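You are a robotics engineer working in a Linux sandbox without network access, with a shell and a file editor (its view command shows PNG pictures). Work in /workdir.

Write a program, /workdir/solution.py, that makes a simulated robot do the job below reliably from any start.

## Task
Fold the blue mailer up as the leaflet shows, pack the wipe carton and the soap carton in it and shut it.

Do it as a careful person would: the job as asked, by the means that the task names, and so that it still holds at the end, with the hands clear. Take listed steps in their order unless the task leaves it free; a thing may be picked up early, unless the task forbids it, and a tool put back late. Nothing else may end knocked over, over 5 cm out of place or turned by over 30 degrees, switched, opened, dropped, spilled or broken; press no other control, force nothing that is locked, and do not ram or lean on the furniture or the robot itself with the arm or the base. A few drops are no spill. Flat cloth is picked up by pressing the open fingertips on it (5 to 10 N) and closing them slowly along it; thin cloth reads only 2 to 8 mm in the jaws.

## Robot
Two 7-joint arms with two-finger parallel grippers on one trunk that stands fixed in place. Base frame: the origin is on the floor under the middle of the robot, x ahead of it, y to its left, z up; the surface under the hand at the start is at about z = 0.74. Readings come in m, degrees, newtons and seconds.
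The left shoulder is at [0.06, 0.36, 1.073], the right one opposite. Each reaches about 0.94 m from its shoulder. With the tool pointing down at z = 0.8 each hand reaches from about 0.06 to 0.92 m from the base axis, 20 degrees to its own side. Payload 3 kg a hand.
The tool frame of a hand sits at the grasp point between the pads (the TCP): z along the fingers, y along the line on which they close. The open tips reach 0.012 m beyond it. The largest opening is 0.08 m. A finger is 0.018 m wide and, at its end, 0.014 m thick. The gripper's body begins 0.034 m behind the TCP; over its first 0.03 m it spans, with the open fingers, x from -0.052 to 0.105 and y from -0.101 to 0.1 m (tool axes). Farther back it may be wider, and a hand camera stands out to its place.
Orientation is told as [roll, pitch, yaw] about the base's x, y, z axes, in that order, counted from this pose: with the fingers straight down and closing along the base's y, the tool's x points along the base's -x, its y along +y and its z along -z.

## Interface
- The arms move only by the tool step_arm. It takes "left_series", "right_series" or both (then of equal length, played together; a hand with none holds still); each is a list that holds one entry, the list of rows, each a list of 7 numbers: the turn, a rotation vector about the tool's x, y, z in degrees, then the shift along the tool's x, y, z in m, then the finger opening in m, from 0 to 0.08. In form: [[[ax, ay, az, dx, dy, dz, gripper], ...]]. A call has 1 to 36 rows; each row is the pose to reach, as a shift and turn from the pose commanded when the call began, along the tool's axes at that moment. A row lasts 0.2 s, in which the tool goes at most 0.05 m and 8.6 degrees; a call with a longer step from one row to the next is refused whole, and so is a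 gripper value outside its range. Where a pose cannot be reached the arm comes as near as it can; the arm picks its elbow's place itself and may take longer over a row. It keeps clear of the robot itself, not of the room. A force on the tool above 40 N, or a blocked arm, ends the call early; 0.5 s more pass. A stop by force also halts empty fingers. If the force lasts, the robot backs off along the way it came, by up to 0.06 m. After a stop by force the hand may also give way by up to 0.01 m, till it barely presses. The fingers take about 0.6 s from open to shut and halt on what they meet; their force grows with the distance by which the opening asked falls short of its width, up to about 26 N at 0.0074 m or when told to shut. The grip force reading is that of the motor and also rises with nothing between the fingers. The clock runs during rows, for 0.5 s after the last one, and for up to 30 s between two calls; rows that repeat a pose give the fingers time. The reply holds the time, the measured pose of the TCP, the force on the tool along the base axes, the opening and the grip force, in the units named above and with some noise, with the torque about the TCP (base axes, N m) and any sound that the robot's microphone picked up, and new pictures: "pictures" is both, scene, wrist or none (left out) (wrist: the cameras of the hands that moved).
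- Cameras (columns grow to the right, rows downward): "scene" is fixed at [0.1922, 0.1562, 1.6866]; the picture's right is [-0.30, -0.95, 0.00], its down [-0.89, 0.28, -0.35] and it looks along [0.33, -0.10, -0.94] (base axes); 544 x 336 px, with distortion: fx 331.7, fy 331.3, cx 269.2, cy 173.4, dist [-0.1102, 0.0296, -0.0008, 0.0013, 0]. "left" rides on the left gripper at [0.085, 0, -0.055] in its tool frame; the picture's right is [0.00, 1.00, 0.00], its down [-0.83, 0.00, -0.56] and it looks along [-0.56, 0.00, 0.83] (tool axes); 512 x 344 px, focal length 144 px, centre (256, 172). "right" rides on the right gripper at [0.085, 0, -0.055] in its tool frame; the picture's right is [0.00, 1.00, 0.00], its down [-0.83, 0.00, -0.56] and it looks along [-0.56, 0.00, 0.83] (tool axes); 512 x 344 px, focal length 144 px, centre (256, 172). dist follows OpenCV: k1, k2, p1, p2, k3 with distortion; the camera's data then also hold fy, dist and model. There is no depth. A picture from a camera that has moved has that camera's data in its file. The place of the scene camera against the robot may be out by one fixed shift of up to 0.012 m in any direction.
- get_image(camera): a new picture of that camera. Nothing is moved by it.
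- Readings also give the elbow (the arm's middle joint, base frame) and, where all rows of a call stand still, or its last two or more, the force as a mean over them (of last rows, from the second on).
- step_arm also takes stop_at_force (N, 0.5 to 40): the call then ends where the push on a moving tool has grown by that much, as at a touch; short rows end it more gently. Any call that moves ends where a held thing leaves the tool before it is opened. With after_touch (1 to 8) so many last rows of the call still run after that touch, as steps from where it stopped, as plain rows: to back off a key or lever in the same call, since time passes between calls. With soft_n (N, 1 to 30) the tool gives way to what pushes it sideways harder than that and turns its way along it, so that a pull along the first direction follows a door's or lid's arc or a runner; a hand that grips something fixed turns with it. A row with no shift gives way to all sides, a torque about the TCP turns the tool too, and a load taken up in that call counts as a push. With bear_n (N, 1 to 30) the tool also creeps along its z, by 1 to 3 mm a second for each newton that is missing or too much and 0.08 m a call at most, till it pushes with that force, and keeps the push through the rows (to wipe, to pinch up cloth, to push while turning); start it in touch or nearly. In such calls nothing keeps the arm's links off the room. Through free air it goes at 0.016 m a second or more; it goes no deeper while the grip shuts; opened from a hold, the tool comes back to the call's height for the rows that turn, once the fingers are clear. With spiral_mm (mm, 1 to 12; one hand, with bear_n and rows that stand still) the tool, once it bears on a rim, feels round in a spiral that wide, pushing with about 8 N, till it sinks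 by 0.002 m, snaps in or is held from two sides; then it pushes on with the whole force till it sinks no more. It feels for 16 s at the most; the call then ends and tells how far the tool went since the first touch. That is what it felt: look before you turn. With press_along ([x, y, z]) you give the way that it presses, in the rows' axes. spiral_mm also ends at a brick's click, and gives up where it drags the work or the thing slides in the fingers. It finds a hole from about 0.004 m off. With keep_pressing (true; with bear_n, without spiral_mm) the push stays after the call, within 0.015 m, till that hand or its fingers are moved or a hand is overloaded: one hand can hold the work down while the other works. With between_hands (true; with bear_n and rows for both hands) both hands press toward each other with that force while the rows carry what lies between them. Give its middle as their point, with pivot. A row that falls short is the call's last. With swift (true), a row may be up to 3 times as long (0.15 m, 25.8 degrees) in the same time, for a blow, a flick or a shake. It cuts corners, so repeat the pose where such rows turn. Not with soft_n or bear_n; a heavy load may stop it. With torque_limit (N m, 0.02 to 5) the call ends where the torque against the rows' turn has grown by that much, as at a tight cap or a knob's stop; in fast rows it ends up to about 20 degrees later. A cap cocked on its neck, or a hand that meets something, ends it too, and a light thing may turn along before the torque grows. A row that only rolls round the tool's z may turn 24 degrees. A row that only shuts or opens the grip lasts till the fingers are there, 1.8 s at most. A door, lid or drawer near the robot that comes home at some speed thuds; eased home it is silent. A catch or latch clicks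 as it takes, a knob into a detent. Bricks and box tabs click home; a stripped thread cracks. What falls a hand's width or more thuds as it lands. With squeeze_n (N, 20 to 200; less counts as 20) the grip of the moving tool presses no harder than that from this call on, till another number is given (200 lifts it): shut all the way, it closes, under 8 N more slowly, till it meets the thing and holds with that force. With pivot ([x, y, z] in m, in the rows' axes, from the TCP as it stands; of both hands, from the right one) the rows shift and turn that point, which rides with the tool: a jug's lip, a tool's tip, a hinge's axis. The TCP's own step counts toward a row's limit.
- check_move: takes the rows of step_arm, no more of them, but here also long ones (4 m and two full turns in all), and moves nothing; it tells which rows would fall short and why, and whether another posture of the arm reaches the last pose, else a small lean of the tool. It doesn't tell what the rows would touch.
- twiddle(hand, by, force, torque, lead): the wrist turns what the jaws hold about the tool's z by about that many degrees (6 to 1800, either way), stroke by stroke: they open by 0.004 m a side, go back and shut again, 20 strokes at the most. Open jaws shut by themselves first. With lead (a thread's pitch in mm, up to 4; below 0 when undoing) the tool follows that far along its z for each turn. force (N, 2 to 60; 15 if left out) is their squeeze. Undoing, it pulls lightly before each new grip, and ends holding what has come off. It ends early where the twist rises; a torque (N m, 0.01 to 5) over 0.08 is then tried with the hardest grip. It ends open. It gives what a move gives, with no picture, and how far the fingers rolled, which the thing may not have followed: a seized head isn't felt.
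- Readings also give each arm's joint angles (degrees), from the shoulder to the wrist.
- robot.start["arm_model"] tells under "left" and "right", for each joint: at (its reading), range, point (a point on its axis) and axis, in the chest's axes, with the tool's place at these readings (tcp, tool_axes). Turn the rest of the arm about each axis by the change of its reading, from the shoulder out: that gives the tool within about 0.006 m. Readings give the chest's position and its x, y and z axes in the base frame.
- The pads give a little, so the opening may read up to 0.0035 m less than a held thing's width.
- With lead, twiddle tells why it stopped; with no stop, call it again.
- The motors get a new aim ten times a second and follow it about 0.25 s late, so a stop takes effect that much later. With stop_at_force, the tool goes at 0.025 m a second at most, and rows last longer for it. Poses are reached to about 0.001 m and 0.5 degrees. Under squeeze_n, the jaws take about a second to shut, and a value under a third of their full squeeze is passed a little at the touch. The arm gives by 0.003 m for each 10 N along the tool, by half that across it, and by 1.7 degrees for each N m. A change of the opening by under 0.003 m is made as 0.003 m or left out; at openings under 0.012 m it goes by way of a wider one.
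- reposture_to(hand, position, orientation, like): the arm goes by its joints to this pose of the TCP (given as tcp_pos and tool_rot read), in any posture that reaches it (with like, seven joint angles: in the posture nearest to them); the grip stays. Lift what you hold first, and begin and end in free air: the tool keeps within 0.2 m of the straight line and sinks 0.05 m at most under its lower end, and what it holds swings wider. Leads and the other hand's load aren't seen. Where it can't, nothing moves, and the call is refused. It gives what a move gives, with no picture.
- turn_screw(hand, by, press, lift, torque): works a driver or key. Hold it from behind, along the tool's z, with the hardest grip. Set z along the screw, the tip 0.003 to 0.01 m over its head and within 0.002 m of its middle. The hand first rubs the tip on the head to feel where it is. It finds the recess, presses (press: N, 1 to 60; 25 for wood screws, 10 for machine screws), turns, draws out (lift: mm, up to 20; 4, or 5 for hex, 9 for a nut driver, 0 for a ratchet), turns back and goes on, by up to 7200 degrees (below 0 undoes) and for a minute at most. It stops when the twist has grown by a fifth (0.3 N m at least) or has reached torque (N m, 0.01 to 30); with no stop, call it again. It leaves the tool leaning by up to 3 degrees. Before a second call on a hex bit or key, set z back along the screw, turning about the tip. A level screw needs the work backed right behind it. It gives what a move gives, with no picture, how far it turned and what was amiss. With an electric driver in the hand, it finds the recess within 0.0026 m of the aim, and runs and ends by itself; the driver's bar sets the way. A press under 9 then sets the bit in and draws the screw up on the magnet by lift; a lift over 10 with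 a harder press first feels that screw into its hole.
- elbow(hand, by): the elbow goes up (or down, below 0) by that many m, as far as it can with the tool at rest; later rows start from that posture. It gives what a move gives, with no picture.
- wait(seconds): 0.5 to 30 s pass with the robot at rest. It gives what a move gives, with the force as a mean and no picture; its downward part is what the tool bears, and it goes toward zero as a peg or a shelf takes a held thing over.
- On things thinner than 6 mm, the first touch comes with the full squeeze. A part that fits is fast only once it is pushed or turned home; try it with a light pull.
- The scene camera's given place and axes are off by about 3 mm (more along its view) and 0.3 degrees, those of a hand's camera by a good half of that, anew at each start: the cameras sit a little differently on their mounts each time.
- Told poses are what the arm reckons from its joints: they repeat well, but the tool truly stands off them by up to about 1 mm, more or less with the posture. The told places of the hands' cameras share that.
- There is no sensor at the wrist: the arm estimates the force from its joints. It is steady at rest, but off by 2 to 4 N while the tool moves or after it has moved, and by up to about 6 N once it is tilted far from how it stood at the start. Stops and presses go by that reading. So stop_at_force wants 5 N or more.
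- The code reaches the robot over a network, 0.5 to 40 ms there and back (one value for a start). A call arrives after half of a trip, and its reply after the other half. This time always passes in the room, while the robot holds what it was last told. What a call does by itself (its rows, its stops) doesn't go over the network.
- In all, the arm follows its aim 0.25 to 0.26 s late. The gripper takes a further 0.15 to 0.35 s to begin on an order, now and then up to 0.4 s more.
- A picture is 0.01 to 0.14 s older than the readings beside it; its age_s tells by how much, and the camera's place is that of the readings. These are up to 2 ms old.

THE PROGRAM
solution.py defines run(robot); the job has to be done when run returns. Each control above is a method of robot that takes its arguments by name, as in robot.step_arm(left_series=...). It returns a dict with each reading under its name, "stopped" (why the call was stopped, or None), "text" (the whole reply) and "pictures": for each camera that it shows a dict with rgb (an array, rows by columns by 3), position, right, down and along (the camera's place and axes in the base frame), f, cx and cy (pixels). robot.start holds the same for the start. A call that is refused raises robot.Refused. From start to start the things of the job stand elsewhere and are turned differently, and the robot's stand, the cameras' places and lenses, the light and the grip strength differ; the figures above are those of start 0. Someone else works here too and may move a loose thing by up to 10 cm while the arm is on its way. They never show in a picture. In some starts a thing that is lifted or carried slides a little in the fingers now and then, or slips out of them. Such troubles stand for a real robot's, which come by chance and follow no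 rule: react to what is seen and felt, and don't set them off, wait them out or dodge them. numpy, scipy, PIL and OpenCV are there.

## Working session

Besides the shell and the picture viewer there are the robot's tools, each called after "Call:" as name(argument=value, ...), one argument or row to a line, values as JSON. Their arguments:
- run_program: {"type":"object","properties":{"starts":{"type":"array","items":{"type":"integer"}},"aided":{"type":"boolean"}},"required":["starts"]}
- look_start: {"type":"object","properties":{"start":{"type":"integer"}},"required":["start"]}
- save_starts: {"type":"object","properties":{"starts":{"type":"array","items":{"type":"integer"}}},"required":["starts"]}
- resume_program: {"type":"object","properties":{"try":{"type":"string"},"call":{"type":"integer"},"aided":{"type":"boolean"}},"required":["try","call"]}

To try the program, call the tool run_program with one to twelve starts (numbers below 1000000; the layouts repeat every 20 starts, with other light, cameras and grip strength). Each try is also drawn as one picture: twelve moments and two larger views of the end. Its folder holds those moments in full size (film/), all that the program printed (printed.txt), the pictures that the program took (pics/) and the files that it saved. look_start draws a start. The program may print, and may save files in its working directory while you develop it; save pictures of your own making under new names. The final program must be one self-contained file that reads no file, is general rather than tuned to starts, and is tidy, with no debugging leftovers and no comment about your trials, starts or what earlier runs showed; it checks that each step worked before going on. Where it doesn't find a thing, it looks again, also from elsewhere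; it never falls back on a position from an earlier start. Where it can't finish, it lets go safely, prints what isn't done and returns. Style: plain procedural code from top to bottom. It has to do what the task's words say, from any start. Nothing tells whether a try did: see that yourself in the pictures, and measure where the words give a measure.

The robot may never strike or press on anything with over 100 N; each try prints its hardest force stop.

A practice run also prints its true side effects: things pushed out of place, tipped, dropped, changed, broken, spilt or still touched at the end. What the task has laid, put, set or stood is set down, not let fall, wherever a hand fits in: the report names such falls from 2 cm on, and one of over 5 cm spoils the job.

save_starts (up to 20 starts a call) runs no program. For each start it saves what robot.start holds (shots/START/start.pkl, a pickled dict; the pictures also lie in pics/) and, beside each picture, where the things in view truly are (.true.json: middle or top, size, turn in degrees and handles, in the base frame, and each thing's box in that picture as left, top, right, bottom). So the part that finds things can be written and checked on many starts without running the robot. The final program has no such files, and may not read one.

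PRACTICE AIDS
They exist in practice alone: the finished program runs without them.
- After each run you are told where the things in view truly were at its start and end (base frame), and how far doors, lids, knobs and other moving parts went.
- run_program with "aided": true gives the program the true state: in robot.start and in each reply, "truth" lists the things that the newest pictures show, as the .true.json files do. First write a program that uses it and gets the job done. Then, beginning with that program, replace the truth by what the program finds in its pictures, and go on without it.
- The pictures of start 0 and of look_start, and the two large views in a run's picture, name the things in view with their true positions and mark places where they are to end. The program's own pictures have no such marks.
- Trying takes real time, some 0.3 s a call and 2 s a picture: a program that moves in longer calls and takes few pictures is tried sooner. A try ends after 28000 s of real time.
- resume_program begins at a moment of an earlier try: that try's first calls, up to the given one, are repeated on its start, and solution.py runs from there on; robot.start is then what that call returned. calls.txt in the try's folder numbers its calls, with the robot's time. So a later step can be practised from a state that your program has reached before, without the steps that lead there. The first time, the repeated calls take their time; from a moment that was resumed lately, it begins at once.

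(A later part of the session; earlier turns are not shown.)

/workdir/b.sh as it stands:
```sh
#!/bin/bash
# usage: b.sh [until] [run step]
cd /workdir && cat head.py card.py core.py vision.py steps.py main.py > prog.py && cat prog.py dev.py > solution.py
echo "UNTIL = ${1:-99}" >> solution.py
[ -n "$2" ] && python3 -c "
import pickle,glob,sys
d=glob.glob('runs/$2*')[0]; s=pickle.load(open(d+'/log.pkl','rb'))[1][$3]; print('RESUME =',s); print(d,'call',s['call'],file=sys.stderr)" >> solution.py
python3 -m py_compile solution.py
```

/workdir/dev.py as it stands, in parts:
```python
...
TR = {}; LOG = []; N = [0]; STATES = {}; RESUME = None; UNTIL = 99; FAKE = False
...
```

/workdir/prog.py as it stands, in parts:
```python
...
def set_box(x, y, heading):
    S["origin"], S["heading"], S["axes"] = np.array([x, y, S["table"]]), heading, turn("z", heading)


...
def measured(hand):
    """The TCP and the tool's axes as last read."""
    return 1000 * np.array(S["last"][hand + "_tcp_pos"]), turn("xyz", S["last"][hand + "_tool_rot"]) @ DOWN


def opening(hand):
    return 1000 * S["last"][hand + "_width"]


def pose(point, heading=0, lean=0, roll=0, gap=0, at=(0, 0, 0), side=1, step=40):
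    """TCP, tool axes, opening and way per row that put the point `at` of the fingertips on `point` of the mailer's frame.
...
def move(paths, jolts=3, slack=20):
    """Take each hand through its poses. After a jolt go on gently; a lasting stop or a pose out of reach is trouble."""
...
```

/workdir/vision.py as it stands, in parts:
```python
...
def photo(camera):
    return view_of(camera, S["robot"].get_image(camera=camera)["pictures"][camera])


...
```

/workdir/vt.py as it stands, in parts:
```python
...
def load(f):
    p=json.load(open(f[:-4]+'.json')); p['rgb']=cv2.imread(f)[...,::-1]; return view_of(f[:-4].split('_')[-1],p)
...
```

```bash
cd /workdir && cat runs/065_start272/printed.txt; tail -12 runs/065_start272/notes.txt; echo; python3 lg.py 065_start272 240 280 box soap; echo; cat runs/065_start267/printed.txt; tail -18 runs/065_start267/notes.txt
```

```text
slid -1.5  !268 right hand out of reach, approached as far as the arm can: row 7 (row 7: the arm is stretched; short by 0.022 m and 1.0 degrees)
Trying to pack the soap carton: the mailer cannot be made out in the pictures
 !272 right hand out of reach, approached as far as the arm can: row 1 (row 1: the arm is stretched; short by 0.009 m and 0.0 degrees)
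 !273 right hand out of reach, approached as far as the arm can: row 1 (row 1: the arm is stretched; short by 0.033 m and 1.0 degrees) h
 !277 right hand out of reach, approached as far as the arm can: row 1 (row 1: the arm is stretched; short by 0.029 m and 1.0 degrees)
 !281 right hand out of reach, approached as far as the arm can: row 1 (row 1: the arm is stretched; short by 0.037 m and 4.0 degrees)
 !282 right hand out of reach, approached as far as the arm can: row 1 (row 1: the arm is stretched; short by 0.038 m and 4.0 degrees)
 !286 right hand out of reach, approached as far as the arm can: row 1 (row 1: the arm is stretched; short by 0.037 m and 4.0 degrees)
Stopped: the mailer cannot be made out in the pictures. Not done: pack the soap carton, bend the tuck flap, bend the left wing, bend the right wing, shut the lid.
lid 1.1 1.1
   113 [444  31   0] e [ 0.1 -0.3  0. ] bw 77/75 q0.88 c2
4 fold left ears @113 t229
   131 [444  31   0] e [-0.6 -0.1 -0.4] lfe 88/83 lbe 89/83 q0.90 c2
5 fold right ears @131 t273
   149 [444  31   0] e [-0.   0.2 -0.4] rfe 85/82 rbe 88/82 q0.90 c2
6 roll right wall @149 t318
   186 [447  30   0] e [-0.5 -0.8 -0.4] row 89/90 rwt 90/90 riw 90/90 fw 90/88 bw 90/89 q0.93 c2
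7 roll left wall @186 t400
   221 [447  27  -1] e [-0.2 -0.4  0.4] low 89/90 lwt 91/90 liw 90/90 q0.90 c2
8 pack wipe carton @221 t482
   246 [455  28  -2] e [-0.1  0.   0.1] q0.94 c2
9 pack soap carton @246 t518
240 carry:918 L4,34,23 e0.1,0.1,0.2 F0,-1,2 w52.0 box 8,1,1 -1 t0 soap 225,-208,9 169 t0 
241 pack:943 L4,34,23 e0.1,0.2,0.1 F0,-1,2 w63.2 box 8,1,1 -1 t0 soap 225,-208,9 169 t0 
242 pack:944 L-25,119,140 e0.1,-1.0,-0.3 F0,0,-1 w63.2 box 8,1,1 -1 t0 soap 225,-208,9 169 t0 
243 park:200 L-20,249,160 e0.4,-0.7,0.3 F1,-0,-0 w79.9 R-20,-250,161 e0.1,0.4,0.8 F1,0,-0 w79.6 box 8,1,1 -1 t0 soap 225,-208,9 169 t0 
247 de_mailer:646 L-64,36,110 e0.1,1.2,-0.1 F-0,-2,1 w50.0 box 0,-0,1 -0 t0 soap 222,-205,9 170 t0 
250 de_mailer:648 L-65,35,35 e-0.5,-0.3,0.4 F1,1,0 w50.0 R-21,-250,271 e-0.5,0.2,0.7 F1,-0,-0 w79.6 box 0,-0,1 -0 t0 soap 222,-205,9 170 t0 
251 de_mailer:649 L-63,35,36 e0.6,0.1,0.7 F1,0,1 w2.4 box 0,-0,2 -0 t0 soap 222,-205,9 170 t0 
252 de_mailer:652 L-64,35,36 e0.2,0.1,0.7 F1,-3,3 w2.4 R-20,-250,270 e-0.0,-0.1,0.3 F0,0,-0 w79.6 box -0,-0,2 -0 t0 soap 222,-250,9 170 t0 
253 de_mailer:653 L-64,36,36 e-0.2,0.5,0.7 F1,-1,1 w50.3 box 23,-0,2 -0 t0 soap 222,-250,9 170 t0 
254 de_mailer:654 L-64,35,110 e-0.3,0.4,-0.1 F1,-0,-1 w50.3 box -35,-0,48 -0 t47 soap 222,-250,9 170 t0 
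255 park:200 L-21,250,160 e-0.7,0.2,-0.4 F1,-1,-0 w79.9 R-20,-250,160 e-0.4,-0.4,0.2 F1,0,0 w79.6 box -21,232,99 7 t78 soap 222,-250,9 170 t0 
259 park:200 L-20,250,260 e-0.4,0.3,-0.1 F1,-1,-2 w79.9 R-20,-250,260 e-0.4,-0.1,0.0 F0,1,-1 w79.6 box -29,217,208 4 t85 soap 222,-250,9 170 t0 
263 park:200 L-20,250,160 e-0.1,0.2,0.4 F1,-1,-0 w79.9 R-19,-251,160 e0.7,-0.6,0.0 F1,-1,1 w79.6 box -37,216,111 -7 t84 soap 119,-492,9 167 t0 
264 park:200 L-20,250,340 e0.2,0.0,0.0 F0,-1,-2 w79.9 R-20,-251,341 e-0.2,-0.8,0.8 F0,-0,-0 w79.6 box -22,249,276 -6 t77 soap 119,-492,9 167 t0 
268 park:200 L-45,187,199 e-25.1,-63.1,39.3 F1,1,-1 w79.9 R-34,-329,212 e-13.9,-79.3,52.3 F-0,0,-0 w79.6 box -50,145,143 18 t84 soap 111,-747,9 175 t0 
269 get_clear:205 L-66,129,235 e-23.4,-63.8,39.9 F0,1,-2 w79.9 R-33,-330,213 e1.1,-0.7,0.3 F0,-0,0 w79.6 box -58,99,168 22 t72 soap 111,-747,9 175 t0 
270 get_clear:205 L-69,123,239 e-23.5,-64.0,40.0 F1,1,-1 w79.9 R-33,-330,213 e1.0,-0.8,0.3 F0,-0,-0 w79.6 box -69,89,177 22 t79 soap 111,-747,9 175 t0 
271 get_clear:208 L-45,187,321 e-25.2,-63.4,40.5 F1,0,-0 w79.9 box -42,167,253 22 t73 soap 111,-747,9 175 t0 
272 get_clear:208 R-34,-331,230 e-13.6,-81.1,-50.5 F1,-0,-0 w79.6 box -47,136,266 22 t84 soap 111,-747,9 175 t0 
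273 park:200 L-45,187,281 e-25.3,-62.6,120.7 F1,-1,1 w79.9 R-34,-330,228 e-14.0,-80.1,67.6 F0,0,-0 w79.6 box 8,214,115 27 t103 soap 111,-747,9 175 t0 thud
277 park:200 L-45,187,313 e-24.8,-62.8,52.7 F-0,0,-1 w79.9 R-34,-330,227 e-13.8,-80.0,-32.7 F1,-0,-1 w79.6 box 8,214,115 27 t103 soap 111,-747,9 175 t0 

slid -1.0 Trying to pack the soap carton: the mailer has moved
Trying to pack the soap carton: the mailer has moved
slid 1.0 The mailer is folded, packed and shut.
lid 90.9 90.9
6 roll right wall @155 t323
   192 [451  -8   0] e [-0.5 -0.1  0.2] row 88/90 rwt 90/88 riw 90/91 fw 91/88 bw 91/90 q0.90 c2
7 roll left wall @192 t402
   227 [450 -13   0] e [0.2 0.7 0.4] low 92/90 lwt 91/90 liw 90/90 q0.88 c2
8 pack wipe carton @227 t481
   252 [457 -13   0] e [ 0.2 -0.  -0.1] q0.87 c1
9 pack soap carton @252 t519
   279 [457 -12   0] e [-0.4  0.6 -0.1] q0.91 c1
   301 [457 -13   0] e [ 0.1  0.2 -0.2] q0.91 c1
   323 [457 -13   0] e [0.  0.3 0. ] q0.91 c2
10 bend tuck flap @323 t610
   344 [457 -13   0] e [ 0.3  0.1 -0.3] tf 90/91 q0.98 c2
11 bend left wing @344 t670
   358 [457 -12   0] e [ 0.2  0.9 -0.2] llw 90/91 q0.91 c1
12 bend right wing @358 t711
   372 [457 -12   0] e [-0.6  0.8  0. ] rlw 96/90 q0.91 c1
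13 shut lid @372 t753
   390 [439 -12   1] e [-0.6  0.7  0.3] l 90/91 q0.90 c0
```

```bash
cd /workdir && ls runs/065_start272 runs/065_start272/pics | head -40; cat t22.py; cat vt.py
```

```text
runs/065_start272:
calls.txt
film
film.png
log.pkl
notes.txt
pics
printed.txt
solution.py

runs/065_start272/pics:
000_left.json
000_left.png
000_right.json
000_right.png
000_scene.json
000_scene.png
003_left.json
003_left.png
004_right.json
004_right.png
005_scene.json
005_scene.png
015_left.json
015_left.png
016_scene.json
016_scene.png
021_left.json
021_left.png
022_scene.json
022_scene.png
040_left.json
040_left.png
041_right.json
041_right.png
042_scene.json
042_scene.png
048_right.json
048_right.png
049_scene.json
"""t22.py run step : overlay at the last look of a step"""
from vt import *
def looks(d):
    """groups of left,right,scene pictures that follow a park"""
    calls=[l.split() for l in open(d+'/calls.txt')]; fs=sorted(glob.glob(d+'/pics/*.png'))[3:]
    ns=[int(c[0]) for c in calls if c[-1]=='get_image']; out={}
    for i in range(len(fs)-2):
        if [f[:-4].split('_')[-1] for f in fs[i:i+3]]==['left','right','scene'] and ns[i+2]-ns[i]==2: out[ns[i+2]]=fs[i:i+3]
    return out
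def setup(d,k):
    L,ST=pickle.load(open(d+'/log.pkl','rb')); st=ST[k]; S['errors']={c:np.array(v) for c,v in st['errors'].items()}; S['angles']=st['angles']; set_box(*st['box']); return L,ST
if __name__=='__main__':
    d=glob.glob('runs/%s*'%sys.argv[1])[0]; k=int(sys.argv[2]); L,ST=setup(d,k); lk=looks(d)
    n=max(n for n in lk if k+1 not in ST or n<=ST[k+1]['call']); vs=[load(f) for f in lk[n]]
    if k+1 in ST: set_box(*ST[k+1]['box'])
    a=S['angles']|eval(sys.argv[3]); p=np.r_[S['origin'][:2],S['heading']]
    sheet([draw(v,slabs(p,a))[:,200:824] for v in vs],3)
import json,pickle,time,glob,sys
exec(open('head.py').read()+open('card.py').read()+open('vision.py').read())
from scipy.optimize import least_squares
np.set_printoptions(precision=1, suppress=True, linewidth=200)
LAY=pickle.load(open('layouts.pkl','rb'))
S.update(table=740.,errors={c:np.zeros(6) for c in ('left','right','scene')},angles={})
def load(f):
    p=json.load(open(f[:-4]+'.json')); p['rgb']=cv2.imread(f)[...,::-1]; return view_of(f[:-4].split('_')[-1],p)
def draw(v,solids,k=2):
    im=cv2.resize(np.uint8(np.clip(v['rgb']*1.3,0,255))[...,::-1],None,fx=k,fy=k,interpolation=cv2.INTER_CUBIC)
    for s in solids: cv2.polylines(im,[np.int32(cv2.convexHull(np.float32(project(v,s)))*k*16-8)],True,(0,255,255),1,cv2.LINE_AA,4)
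    for p,r in zip(v['edge'],misfit([v],solids)): cv2.circle(im,tuple(np.int32(p*k)),1,(0,255,0) if abs(r)<1 else (0,0,255) if r>0 else (255,0,255),-1)
    return im[30*k:310*k,:512*k] if v['camera']=='scene' else im[::-1,::-1][45*k:325*k]
def sheet(ims,cols,f='v/a.png'):
    ims=ims+[ims[0]*0]*(-len(ims)%cols); cv2.imwrite(f,np.vstack([np.hstack(ims[i:i+cols]) for i in range(0,len(ims),cols)]))
def truth(n): b=LAY[n]['blue mailer']; return np.array([1000*b['centre'][0],1000*b['centre'][1],b['yaw']+90.])
```

```bash
cd /workdir && ls runs/065_start272/pics | grep png | tail -32 | tr '\n' ' '; ls runs/065_start272/film; python3 lg.py 065_start272 247 256 box wipe fw lfe liw
```

```text
261_left.png 263_left.png 265_left.png 268_right.png 269_scene.png 271_right.png 272_scene.png 273_left.png 278_left.png 279_right.png 280_scene.png 282_right.png 283_scene.png 290_left.png 291_right.png 292_scene.png 294_left.png 295_right.png 296_scene.png 299_left.png 300_right.png 301_scene.png 308_left.png 309_right.png 310_scene.png 312_left.png 313_right.png 314_scene.png 317_left.png 318_right.png 319_scene.png 323_scene.png 00_0s.png
01_41s.png
02_83s.png
03_162s.png
04_216s.png
05_277s.png
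06_340s.png
07_400s.png
08_478s.png
09_532s.png
10_563s.png
11_603s.png
247 de_mailer:646 L-64,36,110 e0.1,1.2,-0.1 F-0,-2,1 w50.0 box 0,-0,1 -0 t0 wipe 4,32,12 181 t0 fw=89.8 lfe=89.6 liw=89.8 
250 de_mailer:648 L-65,35,35 e-0.5,-0.3,0.4 F1,1,0 w50.0 R-21,-250,271 e-0.5,0.2,0.7 F1,-0,-0 w79.6 box 0,-0,1 -0 t0 wipe 4,32,12 181 t0 fw=89.8 lfe=89.6 liw=89.8 
251 de_mailer:649 L-63,35,36 e0.6,0.1,0.7 F1,0,1 w2.4 box 0,-0,2 -0 t0 wipe 4,32,12 181 t0 fw=90.4 lfe=89.6 liw=89.8 
252 de_mailer:652 L-64,35,36 e0.2,0.1,0.7 F1,-3,3 w2.4 R-20,-250,270 e-0.0,-0.1,0.3 F0,0,-0 w79.6 box -0,-0,2 -0 t0 wipe 4,32,12 181 t0 fw=90.6 lfe=89.6 liw=89.8 
253 de_mailer:653 L-64,36,36 e-0.2,0.5,0.7 F1,-1,1 w50.3 box 23,-0,2 -0 t0 wipe 25,32,12 181 t0 fw=91.1 lfe=89.6 liw=89.9 
254 de_mailer:654 L-64,35,110 e-0.3,0.4,-0.1 F1,-0,-1 w50.3 box -35,-0,48 -0 t47 wipe -24,33,51 180 t47 fw=91.0 lfe=89.6 liw=89.9 
255 park:200 L-21,250,160 e-0.7,0.2,-0.4 F1,-1,-0 w79.9 R-20,-250,160 e-0.4,-0.4,0.2 F1,0,0 w79.6 box -21,232,99 7 t78 wipe -13,266,108 -117 t79 fw=90.4 lfe=89.6 liw=90.0 
```

```bash
cd /workdir && python3 - <<'E'
import cv2,numpy as np
d='runs/065_start272/'
ims=[cv2.imread(d+f) for f in('pics/278_left.png','pics/290_left.png','pics/292_scene.png','pics/291_right.png')]
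ims=[cv2.resize(i,(768,516)) for i in ims]
cv2.imwrite('v/a.png',np.vstack([np.hstack(ims[:2]),np.hstack(ims[2:])]))
E
```

```text
(no output)
```

View /workdir/v/a.png

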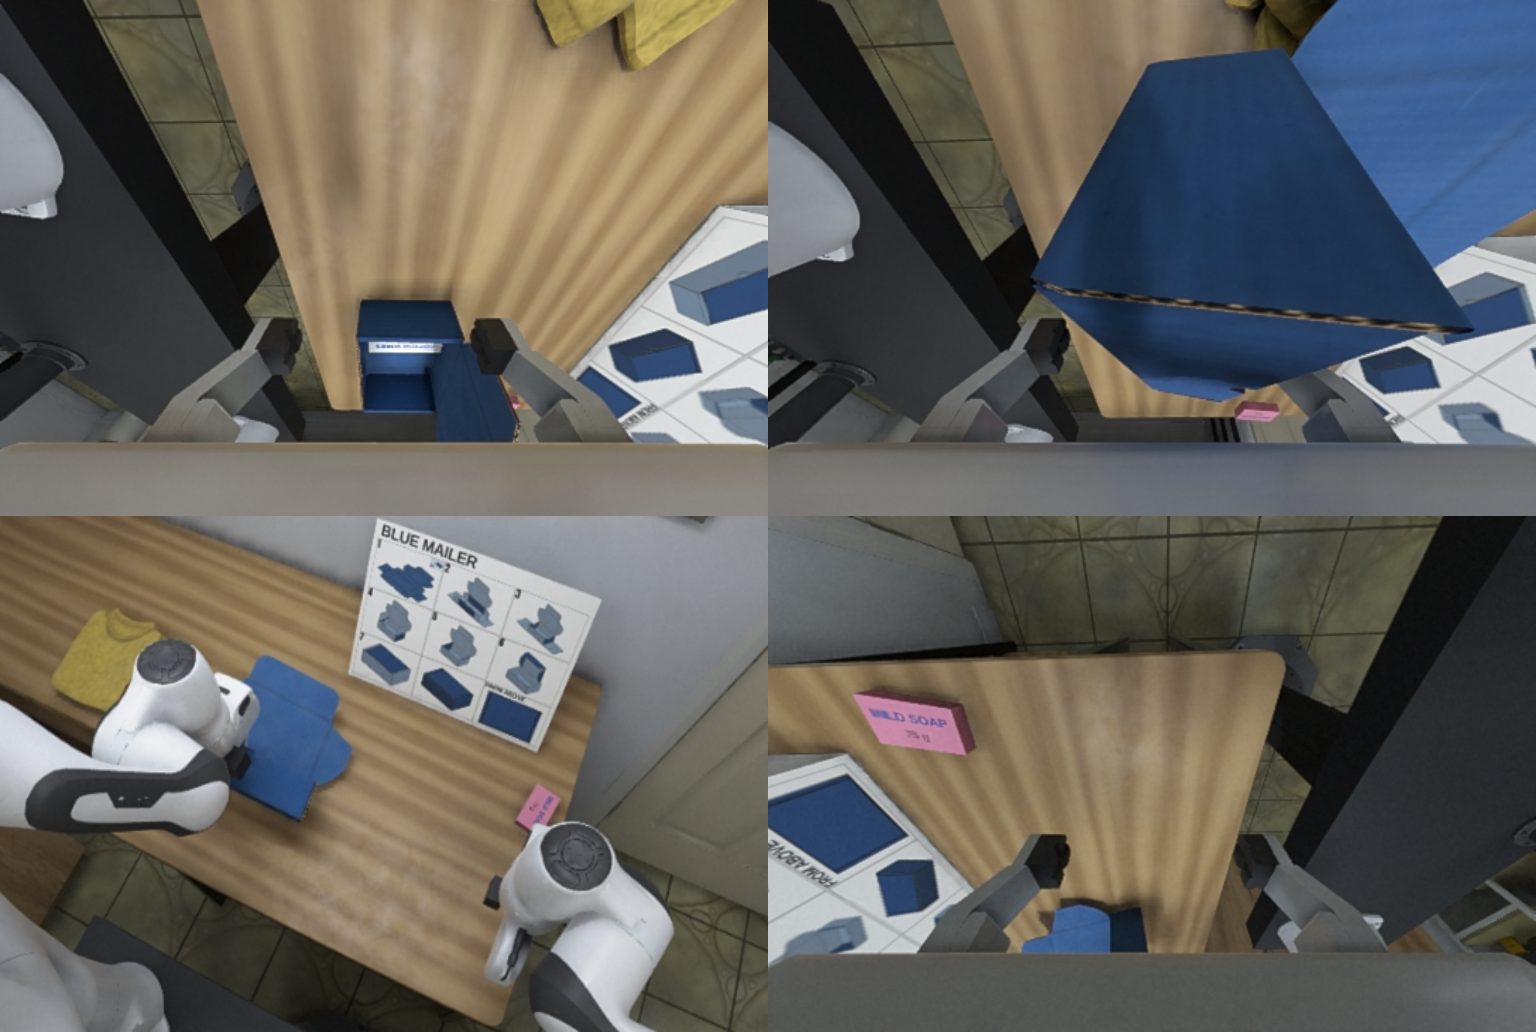

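```bash
cd /workdir && python3 - <<'E'
import pickle,glob,numpy as np,collections
cnt=collections.Counter(); 
for d in sorted(glob.glob('runs/0[3456]*')):
    try: L=pickle.load(open(d+'/log.pkl','rb'))[0]
    except Exception: continue
    for a,b in zip(L,L[1:]):
        if 'blue mailer' not in a.get('tr',{}): continue
        for h in('left','right'):
            wa,wb=a['r'][h+'_width'],b['r'][h+'_width']
            if 0.001<wa<0.008 and wb>0.03:
                fn=[w.split(':')[0] for w in b['w'] if not w.startswith('move')]
                m=1000*np.linalg.norm(np.subtract(a['tr']['blue mailer']['centre'],b['tr']['blue mailer']['centre']))
                cnt[fn[0],fn[-1]]+=1
                if m>5: print(d,b['n'],fn,'%.1f'%m,wa,wb)
print(cnt)
E
python3 - <<'E'
import cv2
i=cv2.imread('/workdir/runs/065_start272/pics/290_left.png')[200:310,230:420]
j=cv2.imread('/workdir/runs/065_start272/pics/294_left.png')[200:310,230:420]
import numpy as np
cv2.imwrite('/workdir/v/a.png',cv2.resize(np.uint8(np.clip(np.hstack([i,j])*1.8,0,255)),None,fx=4,fy=4,interpolation=cv2.INTER_CUBIC))
E
```

```text
runs/048_start14 166 ['roll_side_wall'] 6.4 0.0029 0.0497
runs/059_start230 144 ['slide_mailer', 'centre_mailer', 'fold_ears'] 15.1 0.0038 0.05
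runs/065_start263 238 ['slide_mailer', 'pack'] 23.0 0.0026 0.0494
runs/065_start272 253 ['slide_mailer', 'pack'] 23.0 0.0024 0.0503
Counter({('roll_side_wall', 'roll_side_wall'): 167, ('bend_tuck', 'bend_tuck'): 43, ('slide_mailer', 'crease_back_wall'): 35, ('slide_mailer', 'pack'): 29, ('slide_mailer', 'centre_mailer'): 24, ('slide_mailer', 'bend_tuck'): 13, ('slide_mailer', 'roll_side_wall'): 7, ('slide_mailer', 'fold_ears'): 5})
```

View /workdir/v/a.png

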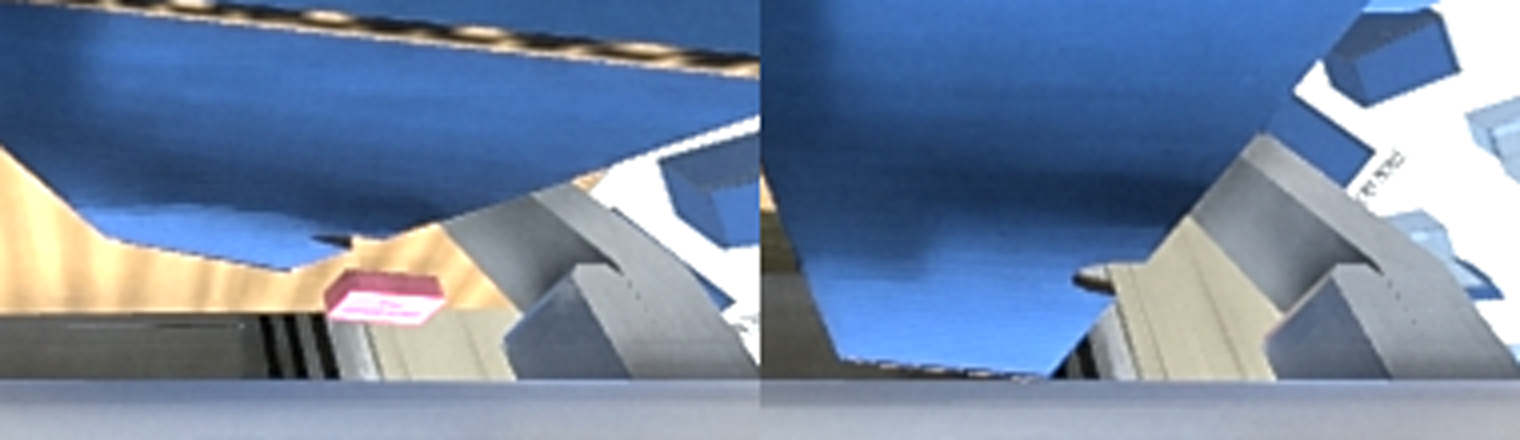

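```bash
cd /workdir && python3 lg.py 065_start263 230 246 box fw; cat runs/065_start263/printed.txt;  python3 - <<'E'
import pickle,glob,numpy as np,collections
for d in sorted(glob.glob('runs/0[456]*')):
    try: L=pickle.load(open(d+'/log.pkl','rb'))[0]
    except Exception: continue
    for y,z,a,b in zip(L,L[1:],L[2:],L[3:]):
        if 'blue mailer' not in a.get('tr',{}): continue
        for h in('left','right'):
            wa,wb=a['r'][h+'_width'],b['r'][h+'_width']
            fn=[w.split(':')[0] for w in b['w'] if not w.startswith('move')]
            if 0.001<wa<0.008 and wb>0.03 and fn[0]=='slide_mailer' and fn[-1] in('pack','bend_tuck'):
                c=lambda e:1000*np.array(e['tr']['blue mailer']['centre'])
                print(d[5:],b['n'],h[0],fn[-1][:4],'w %.1f %.1f F%.0f'%(1000*z['r'][h+'_width'],1000*wa,a['r'][h+'_gripper_force']),'close',np.round(c(z)-c(y)),'open',np.round(c(b)-c(a)),y['tr']['fw'],z['tr']['fw'],a['tr']['fw'],b['tr']['fw'])
E
```

```text
232 de_mailer:646 L-65,35,110 e-0.6,0.1,0.1 F-0,1,1 w49.9 box -0,-0,1 0 t0 fw=89.6 
235 de_mailer:648 L-64,35,35 e0.1,0.4,-0.4 F0,-0,-0 w49.9 R-21,-249,270 e-0.7,0.8,0.0 F2,0,-0 w80.0 box -0,-0,1 0 t0 fw=89.6 
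236 de_mailer:649 L-64,34,35 e-0.2,-0.7,0.2 F0,-0,-0 w2.6 box -0,-1,2 0 t0 fw=90.0 
237 de_mailer:652 L-65,35,35 e-0.7,-0.2,-0.1 F0,1,2 w2.6 R-20,-249,270 e-0.3,0.6,0.2 F1,-1,-1 w80.0 box -1,-0,2 0 t0 fw=90.3 
238 de_mailer:653 L-64,34,35 e-0.1,-0.5,0.4 F1,1,1 w49.4 box 22,-1,1 0 t0 fw=91.1 
239 de_mailer:654 L-65,36,110 e-0.7,0.6,0.0 F-0,0,-1 w49.4 box 11,-1,1 0 t0 fw=91.0 
240 park:200 L-20,250,160 e-0.2,-0.1,-0.1 F-0,-1,-1 w79.5 R-20,-249,161 e-0.4,0.6,0.5 F0,-1,-0 w80.0 box 11,-1,1 0 t0 fw=91.0 
244 get_ready:279 L-20,250,310 e0.0,-0.0,0.4 F-1,1,-1 w79.5 box 0,-1,1 -0 t0 fw=91.0 
245 get_ready:280 box 0,-1,1 -0 t0 fw=91.0 
246 get_ready:282 L-20,250,160 e-0.2,0.3,0.4 F0,0,0 w79.5 box 0,-1,1 -0 t0 fw=91.0 
slid 2.0 slid 1.0 The mailer is folded, packed and shut.
lid 90.8 90.8
054_start163 221 r pack w 2.7 2.7 F39 close [-2.  0.  1.] open [ 0.  0. -1.] 89.6 89.9 89.9 89.9
056_start200 250 l pack w 2.8 2.8 F24 close [1. 1. 1.] open [ 0.  0. -1.] 89.6 89.8 89.9 89.9
056_start209 249 l pack w 2.8 2.8 F31 close [0. 0. 1.] open [ 0.  0. -1.] 89.4 89.7 89.9 89.9
057_start204 223 l pack w 2.5 2.5 F43 close [1. 0. 1.] open [ 0.  0. -1.] 89.9 90.0 90.0 90.0
057_start213 258 r pack w 2.7 2.7 F35 close [ 1. -1.  1.] open [ 0.  0. -1.] 89.1 89.5 89.8 89.8
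057_start215 242 l pack w 2.6 2.6 F39 close [0. 0. 1.] open [ 0.  0. -1.] 89.5 89.7 89.8 89.8
057_start216 259 r pack w 2.7 2.7 F37 close [1. 0. 1.] open [ 0.  0. -1.] 89.2 89.5 89.8 89.8
057_start216 290 r pack w 2.7 2.7 F37 close [1. 0. 1.] open [ 0.  0. -1.] 89.8 89.9 89.9 89.9
057_start216 325 r pack w 2.7 2.7 F37 close [0. 1. 1.] open [ 0.  0. -1.] 89.9 90.0 90.0 90.0
059_start226 256 l pack w 2.6 2.6 F42 close [1. 1. 1.] open [ 0.  0. -1.] 90.0 90.0 90.0 90.0
059_start226 293 l bend w 2.6 2.6 F41 close [1. 0. 1.] open [ 0.  0. -1.] 90.0 90.1 90.1 90.0
059_start227 276 r bend w 2.6 2.6 F31 close [-1.  0.  0.] open [ 0.  0. -1.] 89.5 89.9 90.1 90.1
059_start238 249 l pack w 2.6 2.6 F29 close [0. 0. 1.] open [ 0. -1. -1.] 89.2 89.5 89.8 89.9
059_start238 286 l bend w 2.6 2.6 F29 close [0. 0. 1.] open [0. 0. 0.] 89.9 89.9 89.9 89.9
060_start220 256 l pack w 2.6 2.6 F43 close [ 1. -1.  1.] open [ 0.  0. -1.] 89.4 89.8 89.9 89.9
060_start220 293 l bend w 2.6 2.6 F43 close [ 1. -1.  1.] open [ 0. -1. -1.] 89.9 89.9 90.0 89.9
060_start223 306 r pack w 2.6 2.6 F35 close [1. 0. 1.] open [ 0. -1. -1.] 89.6 89.7 89.9 89.9
060_start223 387 r bend w 2.6 2.6 F35 close [ 0. -1.  0.] open [ 0.  0. -1.] 89.9 90.0 90.0 90.0
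060_start225 255 r pack w 2.7 2.7 F26 close [1. 0. 1.] open [ 0.  0. -1.] 89.5 89.7 89.9 89.9
060_start230 239 l pack w 2.7 2.7 F34 close [ 0. -1.  1.] open [ 0.  0. -1.] 89.2 89.5 89.8 89.8
060_start230 276 r pack w 2.7 2.5 F34 close [-1. -1.  1.] open [ 0.  0. -1.] 89.8 89.8 90.0 90.0
063_start232 258 l pack w 2.8 2.8 F26 close [2. 2. 1.] open [ 0.  0. -1.] 89.7 89.9 89.9 89.9
063_start232 295 l bend w 2.8 2.8 F26 close [2. 1. 1.] open [ 0.  0. -1.] 89.9 89.9 90.0 90.0
063_start233 221 l pack w 2.7 2.7 F25 close [1. 0. 1.] open [ 0.  0. -1.] 89.3 89.5 89.9 89.9
063_start233 283 r bend w 2.7 2.7 F25 close [1. 0. 1.] open [ 0.  0. -1.] 89.9 90.1 90.1 90.1
063_start234 275 r pack w 2.7 2.7 F38 close [0. 0. 1.] open [ 0.  0. -1.] 89.8 90.0 90.0 90.0
063_start236 257 l pack w 2.8 2.8 F22 close [-1.  0.  1.] open [ 0.  0. -1.] 89.7 89.7 89.9 89.9
063_start236 294 r pack w 2.8 2.8 F23 close [0. 0. 1.] open [0. 0. 0.] 89.9 90.1 90.1 90.1
064_start249 259 r pack w 2.6 2.6 F34 close [0. 0. 1.] open [ 0.  1. -1.] 89.3 89.6 90.0 90.0
064_start249 296 l bend w 2.8 2.8 F34 close [1. 0. 1.] open [ 0.  0. -1.] 90.0 90.1 90.1 90.1
064_start255 283 l bend w 2.7 2.7 F23 close [0. 0. 1.] open [ 0.  0. -1.] 89.9 89.9 89.9 89.9
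065_start260 279 l pack w 2.8 2.8 F26 close [0. 0. 1.] open [ 1.  1. -1.] 89.3 89.6 89.9 89.9
065_start260 316 l bend w 2.8 2.8 F26 close [0. 0. 1.] open [ 0.  0. -1.] 89.9 90.0 90.0 90.0
065_start263 238 l pack w 2.6 2.6 F25 close [ 0. -1.  1.] open [23.  0. -1.] 89.6 90.0 90.3 91.1
065_start263 300 r bend w 2.7 2.7 F24 close [0. 0. 0.] open [ 0.  0. -1.] 91.0 90.6 90.2 90.2
065_start265 273 l pack w 2.7 2.7 F28 close [1. 0. 1.] open [ 0.  0. -1.] 89.3 89.5 89.8 89.8
065_start265 310 l bend w 2.7 2.7 F28 close [1. 0. 0.] open [ 0.  0. -1.] 89.8 89.9 89.9 89.9
065_start266 257 l pack w 2.7 2.7 F36 close [1. 0. 1.] open [ 0.  1. -1.] 89.8 89.9 90.0 90.0
065_start266 294 l bend w 2.7 2.7 F36 close [0. 0. 1.] open [ 0.  0. -1.] 90.0 89.9 89.9 89.9
065_start272 253 l pack w 2.4 2.4 F23 close [0. 0. 1.] open [23. -1.  0.] 89.8 90.4 90.6 91.1
065_start276 262 r pack w 2.7 2.7 F41 close [1. 0. 1.] open [ 0.  0. -1.] 89.7 89.8 89.9 89.9
065_start276 318 r pack w 2.7 2.7 F41 close [1. 1. 1.] open [ 0.  0. -1.] 89.9 90.0 90.0 90.0
```

```bash
cd /workdir && cat ex.sh; cat > x1.py <<'E'
def experiment():
    rng = np.random.default_rng(1)
    def box():
        t = TR['blue mailer']; return np.r_[1000*np.array(t['centre'][:2]), t['yaw']+90]
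    def at(z, gap, step, d=(0,0,0)):
        return pose(np.add((-64, 35, z), d), -90, 0, 0, gap, side=1, step=step)
    photo('scene')
    for i in range(40):
        set_box(*box()); d = rng.uniform(-1.2, 1.2, 3)
        move({'left': [at(35, 50, 20, d)]})
        move({'left': [at(35, 0, 20, d)]}); w = opening('left'); b = box()
        move({'left': [at(35, 16, 20, d)]}); m = np.linalg.norm((box()-b)[:2])
        print('%.1f/%.0f' % (w, m), end=' ')
        if m > 3:
            print('STUCK', d)
            for k in range(3):
                move({'left': [at(35, 0, 20, d)]}); w = opening('left'); b = box()
                move({'left': [at(35, 16, 20, d)]}); m = np.linalg.norm((box()-b)[:2]); print('  again %.1f/%.0f' % (w, m))
                if m < 3: break
            else:
                photo('left'); photo('right'); return
E
./ex.sh 065_start272 250 x1.py
```

```text
#!/bin/bash
# ex.sh run call file : solution.py = program + dev + experiment from that call on
cd /workdir && ./b.sh && python3 - "$@" >> solution.py <<'P'
import pickle,glob,sys,numpy as np
d=glob.glob('runs/%s*'%sys.argv[1])[0]; L,ST=pickle.load(open(d+'/log.pkl','rb')); n=int(sys.argv[2])
e=next(e for e in L if e['n']>n); st=ST[max(k for k in ST if ST[k]['call']<=n)]
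print('''
_run2 = run
def _run(robot):
    S.update(robot=robot, last=robot.start, table=740.0, angles=%r, clicks=0, failures=0, errors={k: np.array(v) for k, v in %r.items()})
    set_box(%r, %r, %r); S['origin'][2] = %r; S['seen'] = dict(S['angles']); N[0] = %d
    for h, c in %r.items(): S[h] = (np.array(c[0]), np.array(c[1]), c[2])
    experiment()
''' % (st['angles'], st['errors'], float(e['o'][0]), float(e['o'][1]), float(np.degrees(np.arctan2(e['a'][1,0], e['a'][0,0]))), float(e['o'][2]), n, {h:(c[0].tolist(), c[1].tolist(), float(c[2])) for h,c in e['c'].items()}))
print(open(sys.argv[3]).read())
P
python3 -m py_compile solution.py
```

Call:
resume_program(
  try="065_start272",
  call=250,
  aided=true,
)

```text
start 272: the program ran to its end; ended at 704 s after 131 calls; force stops 0; side effects: none; picture: runs/066_start272/film.png
truly, at the start (base frame, m): blue mailer middle [0.441, 0.17, 0.741], turned -128.0 degrees; wipe carton middle [0.703, 0.28, 0.749], turned 122.0 degrees; blue mailer inside top [0.444, 0.167, 0.743], turned -128.0 degrees; soap carton middle [0.67, -0.184, 0.749], turned 168.0 degrees; blue mailer left front ear middle [0.446, 0.329, 0.741], turned to -0.0 degrees (shut 90.0, open 0.0); blue mailer left outer wall middle [0.524, 0.276, 0.741], turned to 0.0 degrees (shut 90.0, open 0.0); blue mailer left wall top middle [0.545, 0.303, 0.741], turned to 0.0 degrees (shut 90.0, open 0.0); blue mailer left inner wall middle [0.567, 0.33, 0.741], turned to 0.0 degrees (shut 90.0, open 0.0); blue mailer front wall middle [0.366, 0.228, 0.741], turned to 0.0 degrees (shut 90.0, open 0.0); blue mailer left back ear middle [0.594, 0.213, 0.741], turned to 0.0 degrees (shut 90.0, open 0.0); blue mailer back wall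 middle [0.516, 0.111, 0.741], turned to -0.0 degrees (shut 90.0, open 0.0); yellow t-shirt middle [0.571, 0.499, 0.772], its own corners (two of the hem, then the upper outer ends) [[0.492, 0.495, 0.741], [0.564, 0.503, 0.741], [0.62, 0.401, 0.741], [0.516, 0.576, 0.741]], the middle of its top edge [0.655, 0.477, 0.745], 20% lying open; blue mailer tuck flap middle [0.661, -0.003, 0.741], turned to -0.0 degrees (shut 90.0, open 0.0); blue mailer right lid wing middle [0.519, -0.039, 0.741], turned to 0.0 degrees (shut 90.0, open 0.0); blue mailer right front ear middle [0.287, 0.127, 0.741], turned to -0.0 degrees (shut 90.0, open 0.0); blue mailer left lid wing middle [0.662, 0.143, 0.741], turned to 0.0 degrees (shut 90.0, open 0.0)
truly, at the end (base frame, m): blue mailer middle [0.462, 0.027, 0.741], turned -92.0 degrees; wipe carton middle [0.461, 0.063, 0.752], turned 180.0 degrees; blue mailer inside top [0.466, 0.027, 0.743], turned -92.0 degrees; soap carton middle [0.67, -0.184, 0.749], turned 168.0 degrees; blue mailer front wall middle [0.398, 0.029, 0.773], turned to 90.1 degrees (shut 90.0, open 0.0); blue mailer left front ear middle [0.43, 0.128, 0.772], turned to 89.6 degrees (shut 90.0, open 0.0); blue mailer left inner wall middle [0.465, 0.124, 0.774], turned to 90.3 degrees (shut 90.0, open 0.0); blue mailer left wall top middle [0.465, 0.127, 0.805], turned to 89.0 degrees (shut 90.0, open 0.0); blue mailer left outer wall middle [0.465, 0.131, 0.773], turned to 89.6 degrees (shut 90.0, open 0.0); blue mailer left back ear middle [0.5, 0.126, 0.772], turned to 89.6 degrees (shut 90.0, open 0.0); blue mailer back wall middle [0.526, 0.025, 0.773], turned to 90.0 degrees (shut 90.0, open 0.0); blue mailer right front ear middle [0.423, -0.072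, 0.772], turned to 89.6 degrees (shut 90.0, open 0.0); blue mailer right inner wall middle [0.459, -0.069, 0.774], turned to 91.3 degrees (shut 90.0, open 0.0); blue mailer right wall top middle [0.458, -0.073, 0.805], turned to 88.0 degrees (shut 90.0, open 0.0); blue mailer lid middle [0.522, 0.025, 0.867], turned to 3.6 degrees (shut 90.0, open 0.0); blue mailer right outer wall middle [0.458, -0.076, 0.773], turned to 89.6 degrees (shut 90.0, open 0.0)
truly, parts that move: blue mailer left front ear turns from 90 (shut) to 0 (open) degrees: -0 at the start, -11.8 to 143 on the way, 89.6 at the end; blue mailer left outer wall turns from 90 (shut) to 0 (open) degrees: 0 at the start, 0 to 90.4 on the way, 89.6 at the end; blue mailer left wall top turns from 90 (shut) to 0 (open) degrees: 0 at the start, -0.4 to 99.1 on the way, 89 at the end; blue mailer left inner wall turns from 90 (shut) to 0 (open) degrees: 0 at the start, 0 to 103.2 on the way, 90.3 at the end; blue mailer front wall turns from 90 (shut) to 0 (open) degrees: 0 at the start, 0 to 141.9 on the way, 90.1 at the end; blue mailer left back ear turns from 90 (shut) to 0 (open) degrees: 0 at the start, -1.2 to 144 on the way, 89.6 at the end; blue mailer back wall turns from 90 (shut) to 0 (open) degrees: -0 at the start, -0 to 136.4 on the way, 90 at the end; blue mailer tuck flap turns from 90 (shut) to 0 (open) degrees: -0 at the start, -0.3 to 1.9 on the way, 0.2 at the end
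2.7/0 2.7/0 2.7/1 2.7/0 2.7/0 2.7/0 2.7/0 2.7/0 2.7/0 2.7/0 2.7/0 2.7/6 STUCK [0.7 0.3 1. ]
  again 2.7/0
2.7/0 2.7/0 2.4/6 STUCK [ 0.2 -0.6  0.8]
  again 2.7/1
2.7/0 2.7/1 2.7/0 2.4/6 STUCK [-0.7 -1.   0.9]
  again 2.4/6
  again 2.7/1
2.7/0 2.7/0 2.7/0 2.7/0 2.7/0 2.7/0 2.4/0 2.7/0 2.7/0 2.7/0 2.7/0 2.7/0 2.7/0 2.7/0 2.7/0 2.7/0 2.7/0 2.7/0 2.7/0 2.7/0 2.7/0 lid 3.6 3.6
```

```bash
cd /workdir && cat > x1.py <<'E'
def experiment():
    rng = np.random.default_rng(1)
    def box():
        t = TR['blue mailer']; return np.r_[1000*np.array(t['centre'][:2]), t['yaw']+90]
    def at(z, gap, step, d=(0,0,0)):
        return pose(np.add((-64, 35, z), d), -90, 0, 0, gap, side=1, step=step)
    photo('scene'); home = box()
    def trial(z, gaps):
        set_box(*box()); d = rng.uniform(-1.0, 1.0, 3) * [1, 1, 0.2]
        for g in gaps: move({'left': [at(z, g, 20, d)]})
        w = opening('left'); zz = measured('left')[0][2] - 752
        set_box(*home); move({'left': [at(z, gaps[-1], 20, d)]}); b = box()
        move({'left': [at(z, 16, 20, d)]}); m = np.linalg.norm((box()-b)[:2])
        if m > 3 or w < 2.6: print('z%.1f:%.1f/%.0f' % (zz, w, m), end=' ')
        for k in range(8):
            if m < 3: return
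            move({'left': [at(z, 0, 20, d)]}); b = box()
            move({'left': [at(z, 16, 20, d)]}); m = np.linalg.norm((box()-b)[:2]); print('+', end=' ')
        raise SystemError
    for z in np.arange(32, 48, 0.2): trial(z, (30, 0))
    print('\nfast 36')
    for i in range(25): trial(35.9, (50, 0))
    print('\ngentle 36')
    for i in range(25): trial(35.9, (7, 0))
E
./ex.sh 065_start272 250 x1.py
```

```text
(no output)
```

Call:
resume_program(
  try="065_start272",
  call=250,
  aided=true,
)

```text
start 272: the program ran to its end; ended at 1177 s after 607 calls; force stops 0; side effects: none; picture: runs/067_start272/film.png
truly, at the start (base frame, m): blue mailer middle [0.441, 0.17, 0.741], turned -128.0 degrees; wipe carton middle [0.703, 0.28, 0.749], turned 122.0 degrees; blue mailer inside top [0.444, 0.167, 0.743], turned -128.0 degrees; soap carton middle [0.67, -0.184, 0.749], turned 168.0 degrees; blue mailer left front ear middle [0.446, 0.329, 0.741], turned to -0.0 degrees (shut 90.0, open 0.0); blue mailer left outer wall middle [0.524, 0.276, 0.741], turned to 0.0 degrees (shut 90.0, open 0.0); blue mailer left wall top middle [0.545, 0.303, 0.741], turned to 0.0 degrees (shut 90.0, open 0.0); blue mailer left inner wall middle [0.567, 0.33, 0.741], turned to 0.0 degrees (shut 90.0, open 0.0); blue mailer front wall middle [0.366, 0.228, 0.741], turned to 0.0 degrees (shut 90.0, open 0.0); blue mailer left back ear middle [0.594, 0.213, 0.741], turned to 0.0 degrees (shut 90.0, open 0.0); blue mailer back wall middle [0.516, 0.111, 0.741], turned to -0.0 degrees (shut 90.0, open 0.0); yellow t-shirt middle [0.571, 0.499, 0.772], its own corners (two of the hem, then the upper outer ends) [[0.492, 0.495, 0.741], [0.564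, 0.503, 0.741], [0.62, 0.401, 0.741], [0.516, 0.576, 0.741]], the middle of its top edge [0.655, 0.477, 0.745], 20% lying open; blue mailer tuck flap middle [0.661, -0.003, 0.741], turned to -0.0 degrees (shut 90.0, open 0.0); blue mailer right lid wing middle [0.519, -0.039, 0.741], turned to 0.0 degrees (shut 90.0, open 0.0); blue mailer right front ear middle [0.287, 0.127, 0.741], turned to -0.0 degrees (shut 90.0, open 0.0); blue mailer left lid wing middle [0.662, 0.143, 0.741], turned to 0.0 degrees (shut 90.0, open 0.0)
truly, at the end (base frame, m): blue mailer middle [0.457, 0.026, 0.741], turned -92.0 degrees; wipe carton middle [0.459, 0.061, 0.752], turned 178.0 degrees; blue mailer inside top [0.461, 0.026, 0.743], turned -92.0 degrees; soap carton middle [0.67, -0.184, 0.749], turned 168.0 degrees; blue mailer front wall middle [0.393, 0.028, 0.773], turned to 90.1 degrees (shut 90.0, open 0.0); blue mailer left inner wall middle [0.46, 0.122, 0.774], turned to 91.8 degrees (shut 90.0, open 0.0); blue mailer left wall top middle [0.46, 0.126, 0.805], turned to 87.5 degrees (shut 90.0, open 0.0); blue mailer left outer wall middle [0.46, 0.129, 0.773], turned to 89.6 degrees (shut 90.0, open 0.0); blue mailer back wall middle [0.521, 0.023, 0.773], turned to 89.8 degrees (shut 90.0, open 0.0); blue mailer right front ear middle [0.418, -0.073, 0.772], turned to 89.6 degrees (shut 90.0, open 0.0); blue mailer right inner wall middle [0.453, -0.071, 0.774], turned to 96.3 degrees (shut 90.0, open 0.0); blue mailer right wall top middle [0.453, -0.074, 0.805], turned to 83.0 degrees (shut 90.0, open 0.0); blue mailer lid middle [0.517, 0.024, 0.867], turned to 3.5 degrees (shut 90.0, open 0.0); blue mailer right outer wall middle [0.453, -0.078, 0.773], turned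 to 89.6 degrees (shut 90.0, open 0.0); blue mailer left lid wing middle [0.521, 0.139, 0.868], turned to 0.7 degrees (shut 90.0, open 0.0); blue mailer tuck flap middle [0.512, 0.024, 0.957], turned to 0.1 degrees (shut 90.0, open 0.0)
truly, parts that move: blue mailer left front ear turns from 90 (shut) to 0 (open) degrees: -0 at the start, -0 to -0 on the way, -0 at the end; blue mailer left outer wall turns from 90 (shut) to 0 (open) degrees: 0 at the start, 0 to 89.6 on the way, 89.6 at the end; blue mailer left wall top turns from 90 (shut) to 0 (open) degrees: 0 at the start, 0 to 89.9 on the way, 87.5 at the end; blue mailer left inner wall turns from 90 (shut) to 0 (open) degrees: 0 at the start, 0 to 91.8 on the way, 91.8 at the end; blue mailer front wall turns from 90 (shut) to 0 (open) degrees: 0 at the start, 0 to 90.9 on the way, 90.1 at the end; blue mailer left back ear turns from 90 (shut) to 0 (open) degrees: 0 at the start, 0 to 0 on the way, 0 at the end; blue mailer back wall turns from 90 (shut) to 0 (open) degrees: -0 at the start, -0 to 90 on the way, 89.8 at the end; blue mailer tuck flap turns from 90 (shut) to 0 (open) degrees: -0 at the start, -0 to 0.2 on the way, 0.1 at the end
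z41.5:2.7/4 + z41.7:2.7/6 + 
fast 36
z35.7:2.4/7 + + + z35.9:2.7/5 + z36.0:2.4/6 + z35.9:2.7/7 + + z35.9:2.4/6 + z36.1:2.4/1 z35.8:2.4/2 z36.0:2.4/7 + z36.1:2.4/6 + z35.9:2.4/6 + z35.9:2.4/1 z36.0:2.4/6 + z35.8:2.4/1 z36.0:2.4/2 
gentle 36
z36.1:2.4/6 + z36.2:2.7/6 + z35.8:2.4/7 + + z36.3:2.4/7 + z36.1:2.4/6 + z36.1:2.4/6 + + z35.8:2.4/1 z36.0:2.7/6 + z35.9:2.4/6 + z35.8:2.4/6 + + z35.9:2.4/7 + z36.0:2.4/3 + + z35.9:2.4/7 + z35.8:2.4/6 + + + z35.9:2.4/5 + z35.8:2.4/6 + + + z36.0:2.4/1 z35.9:2.4/1 z36.0:2.4/7 + + + + + z35.9:2.4/0 lid 3.5 3.5
```

```bash
cd /workdir && cat > x1.py <<'E'
def experiment():
    rng = np.random.default_rng(1); P = [35, 0]
    def box():
        t = TR['blue mailer']; return np.r_[1000*np.array(t['centre'][:2]), t['yaw']+90]
    def at(z, gap, step, d=(0,0,0)):
        return pose(np.add((-64, P[0], z), d), -90, P[1], 0, gap, side=1, step=step)
    photo('scene'); home = box()
    def trial(z, gaps):
        set_box(*box()); d = rng.uniform(-1.0, 1.0, 3) * [1, 1, 0.0]
        for g in gaps: move({'left': [at(z, g, 20, d)]})
        w = opening('left'); zz = measured('left')[0][2] - 740 + 12*measured('left')[1][2,2]
        if np.linalg.norm(box()-home) > 3: set_box(*home); move({'left': [at(z, gaps[-1], 20, d)]})
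        b = box()
        move({'left': [at(z, 16, 20, d)]}); m = np.linalg.norm((box()-b)[:2])
        if m > 3 or w < 2.6: print('z%.1f:%.1f/%.0f' % (zz, w, m), end=' ')
        for k in range(8):
            if m < 3: return
            move({'left': [at(z, 0, 20, d)]}); b = box()
            move({'left': [at(z, 16, 20, d)]}); m = np.linalg.norm((box()-b)[:2]); print('+', end=' ')
        raise SystemError
    P[:] = 35, 10; print('lean 10')
    for z in np.arange(34, 44, 0.1): trial(z, (16, 0))
    P[:] = 35, 0; print('\nlean 0')
    for z in np.arange(36.4, 41.2, 0.1): trial(z, (16, 0))
    P[:] = 58, 18; print('\nlean 18')
    for z in np.arange(37, 43, 0.1): trial(z, (16, 0))
E
./ex.sh 065_start272 250 x1.py
```

```text
(no output)
```

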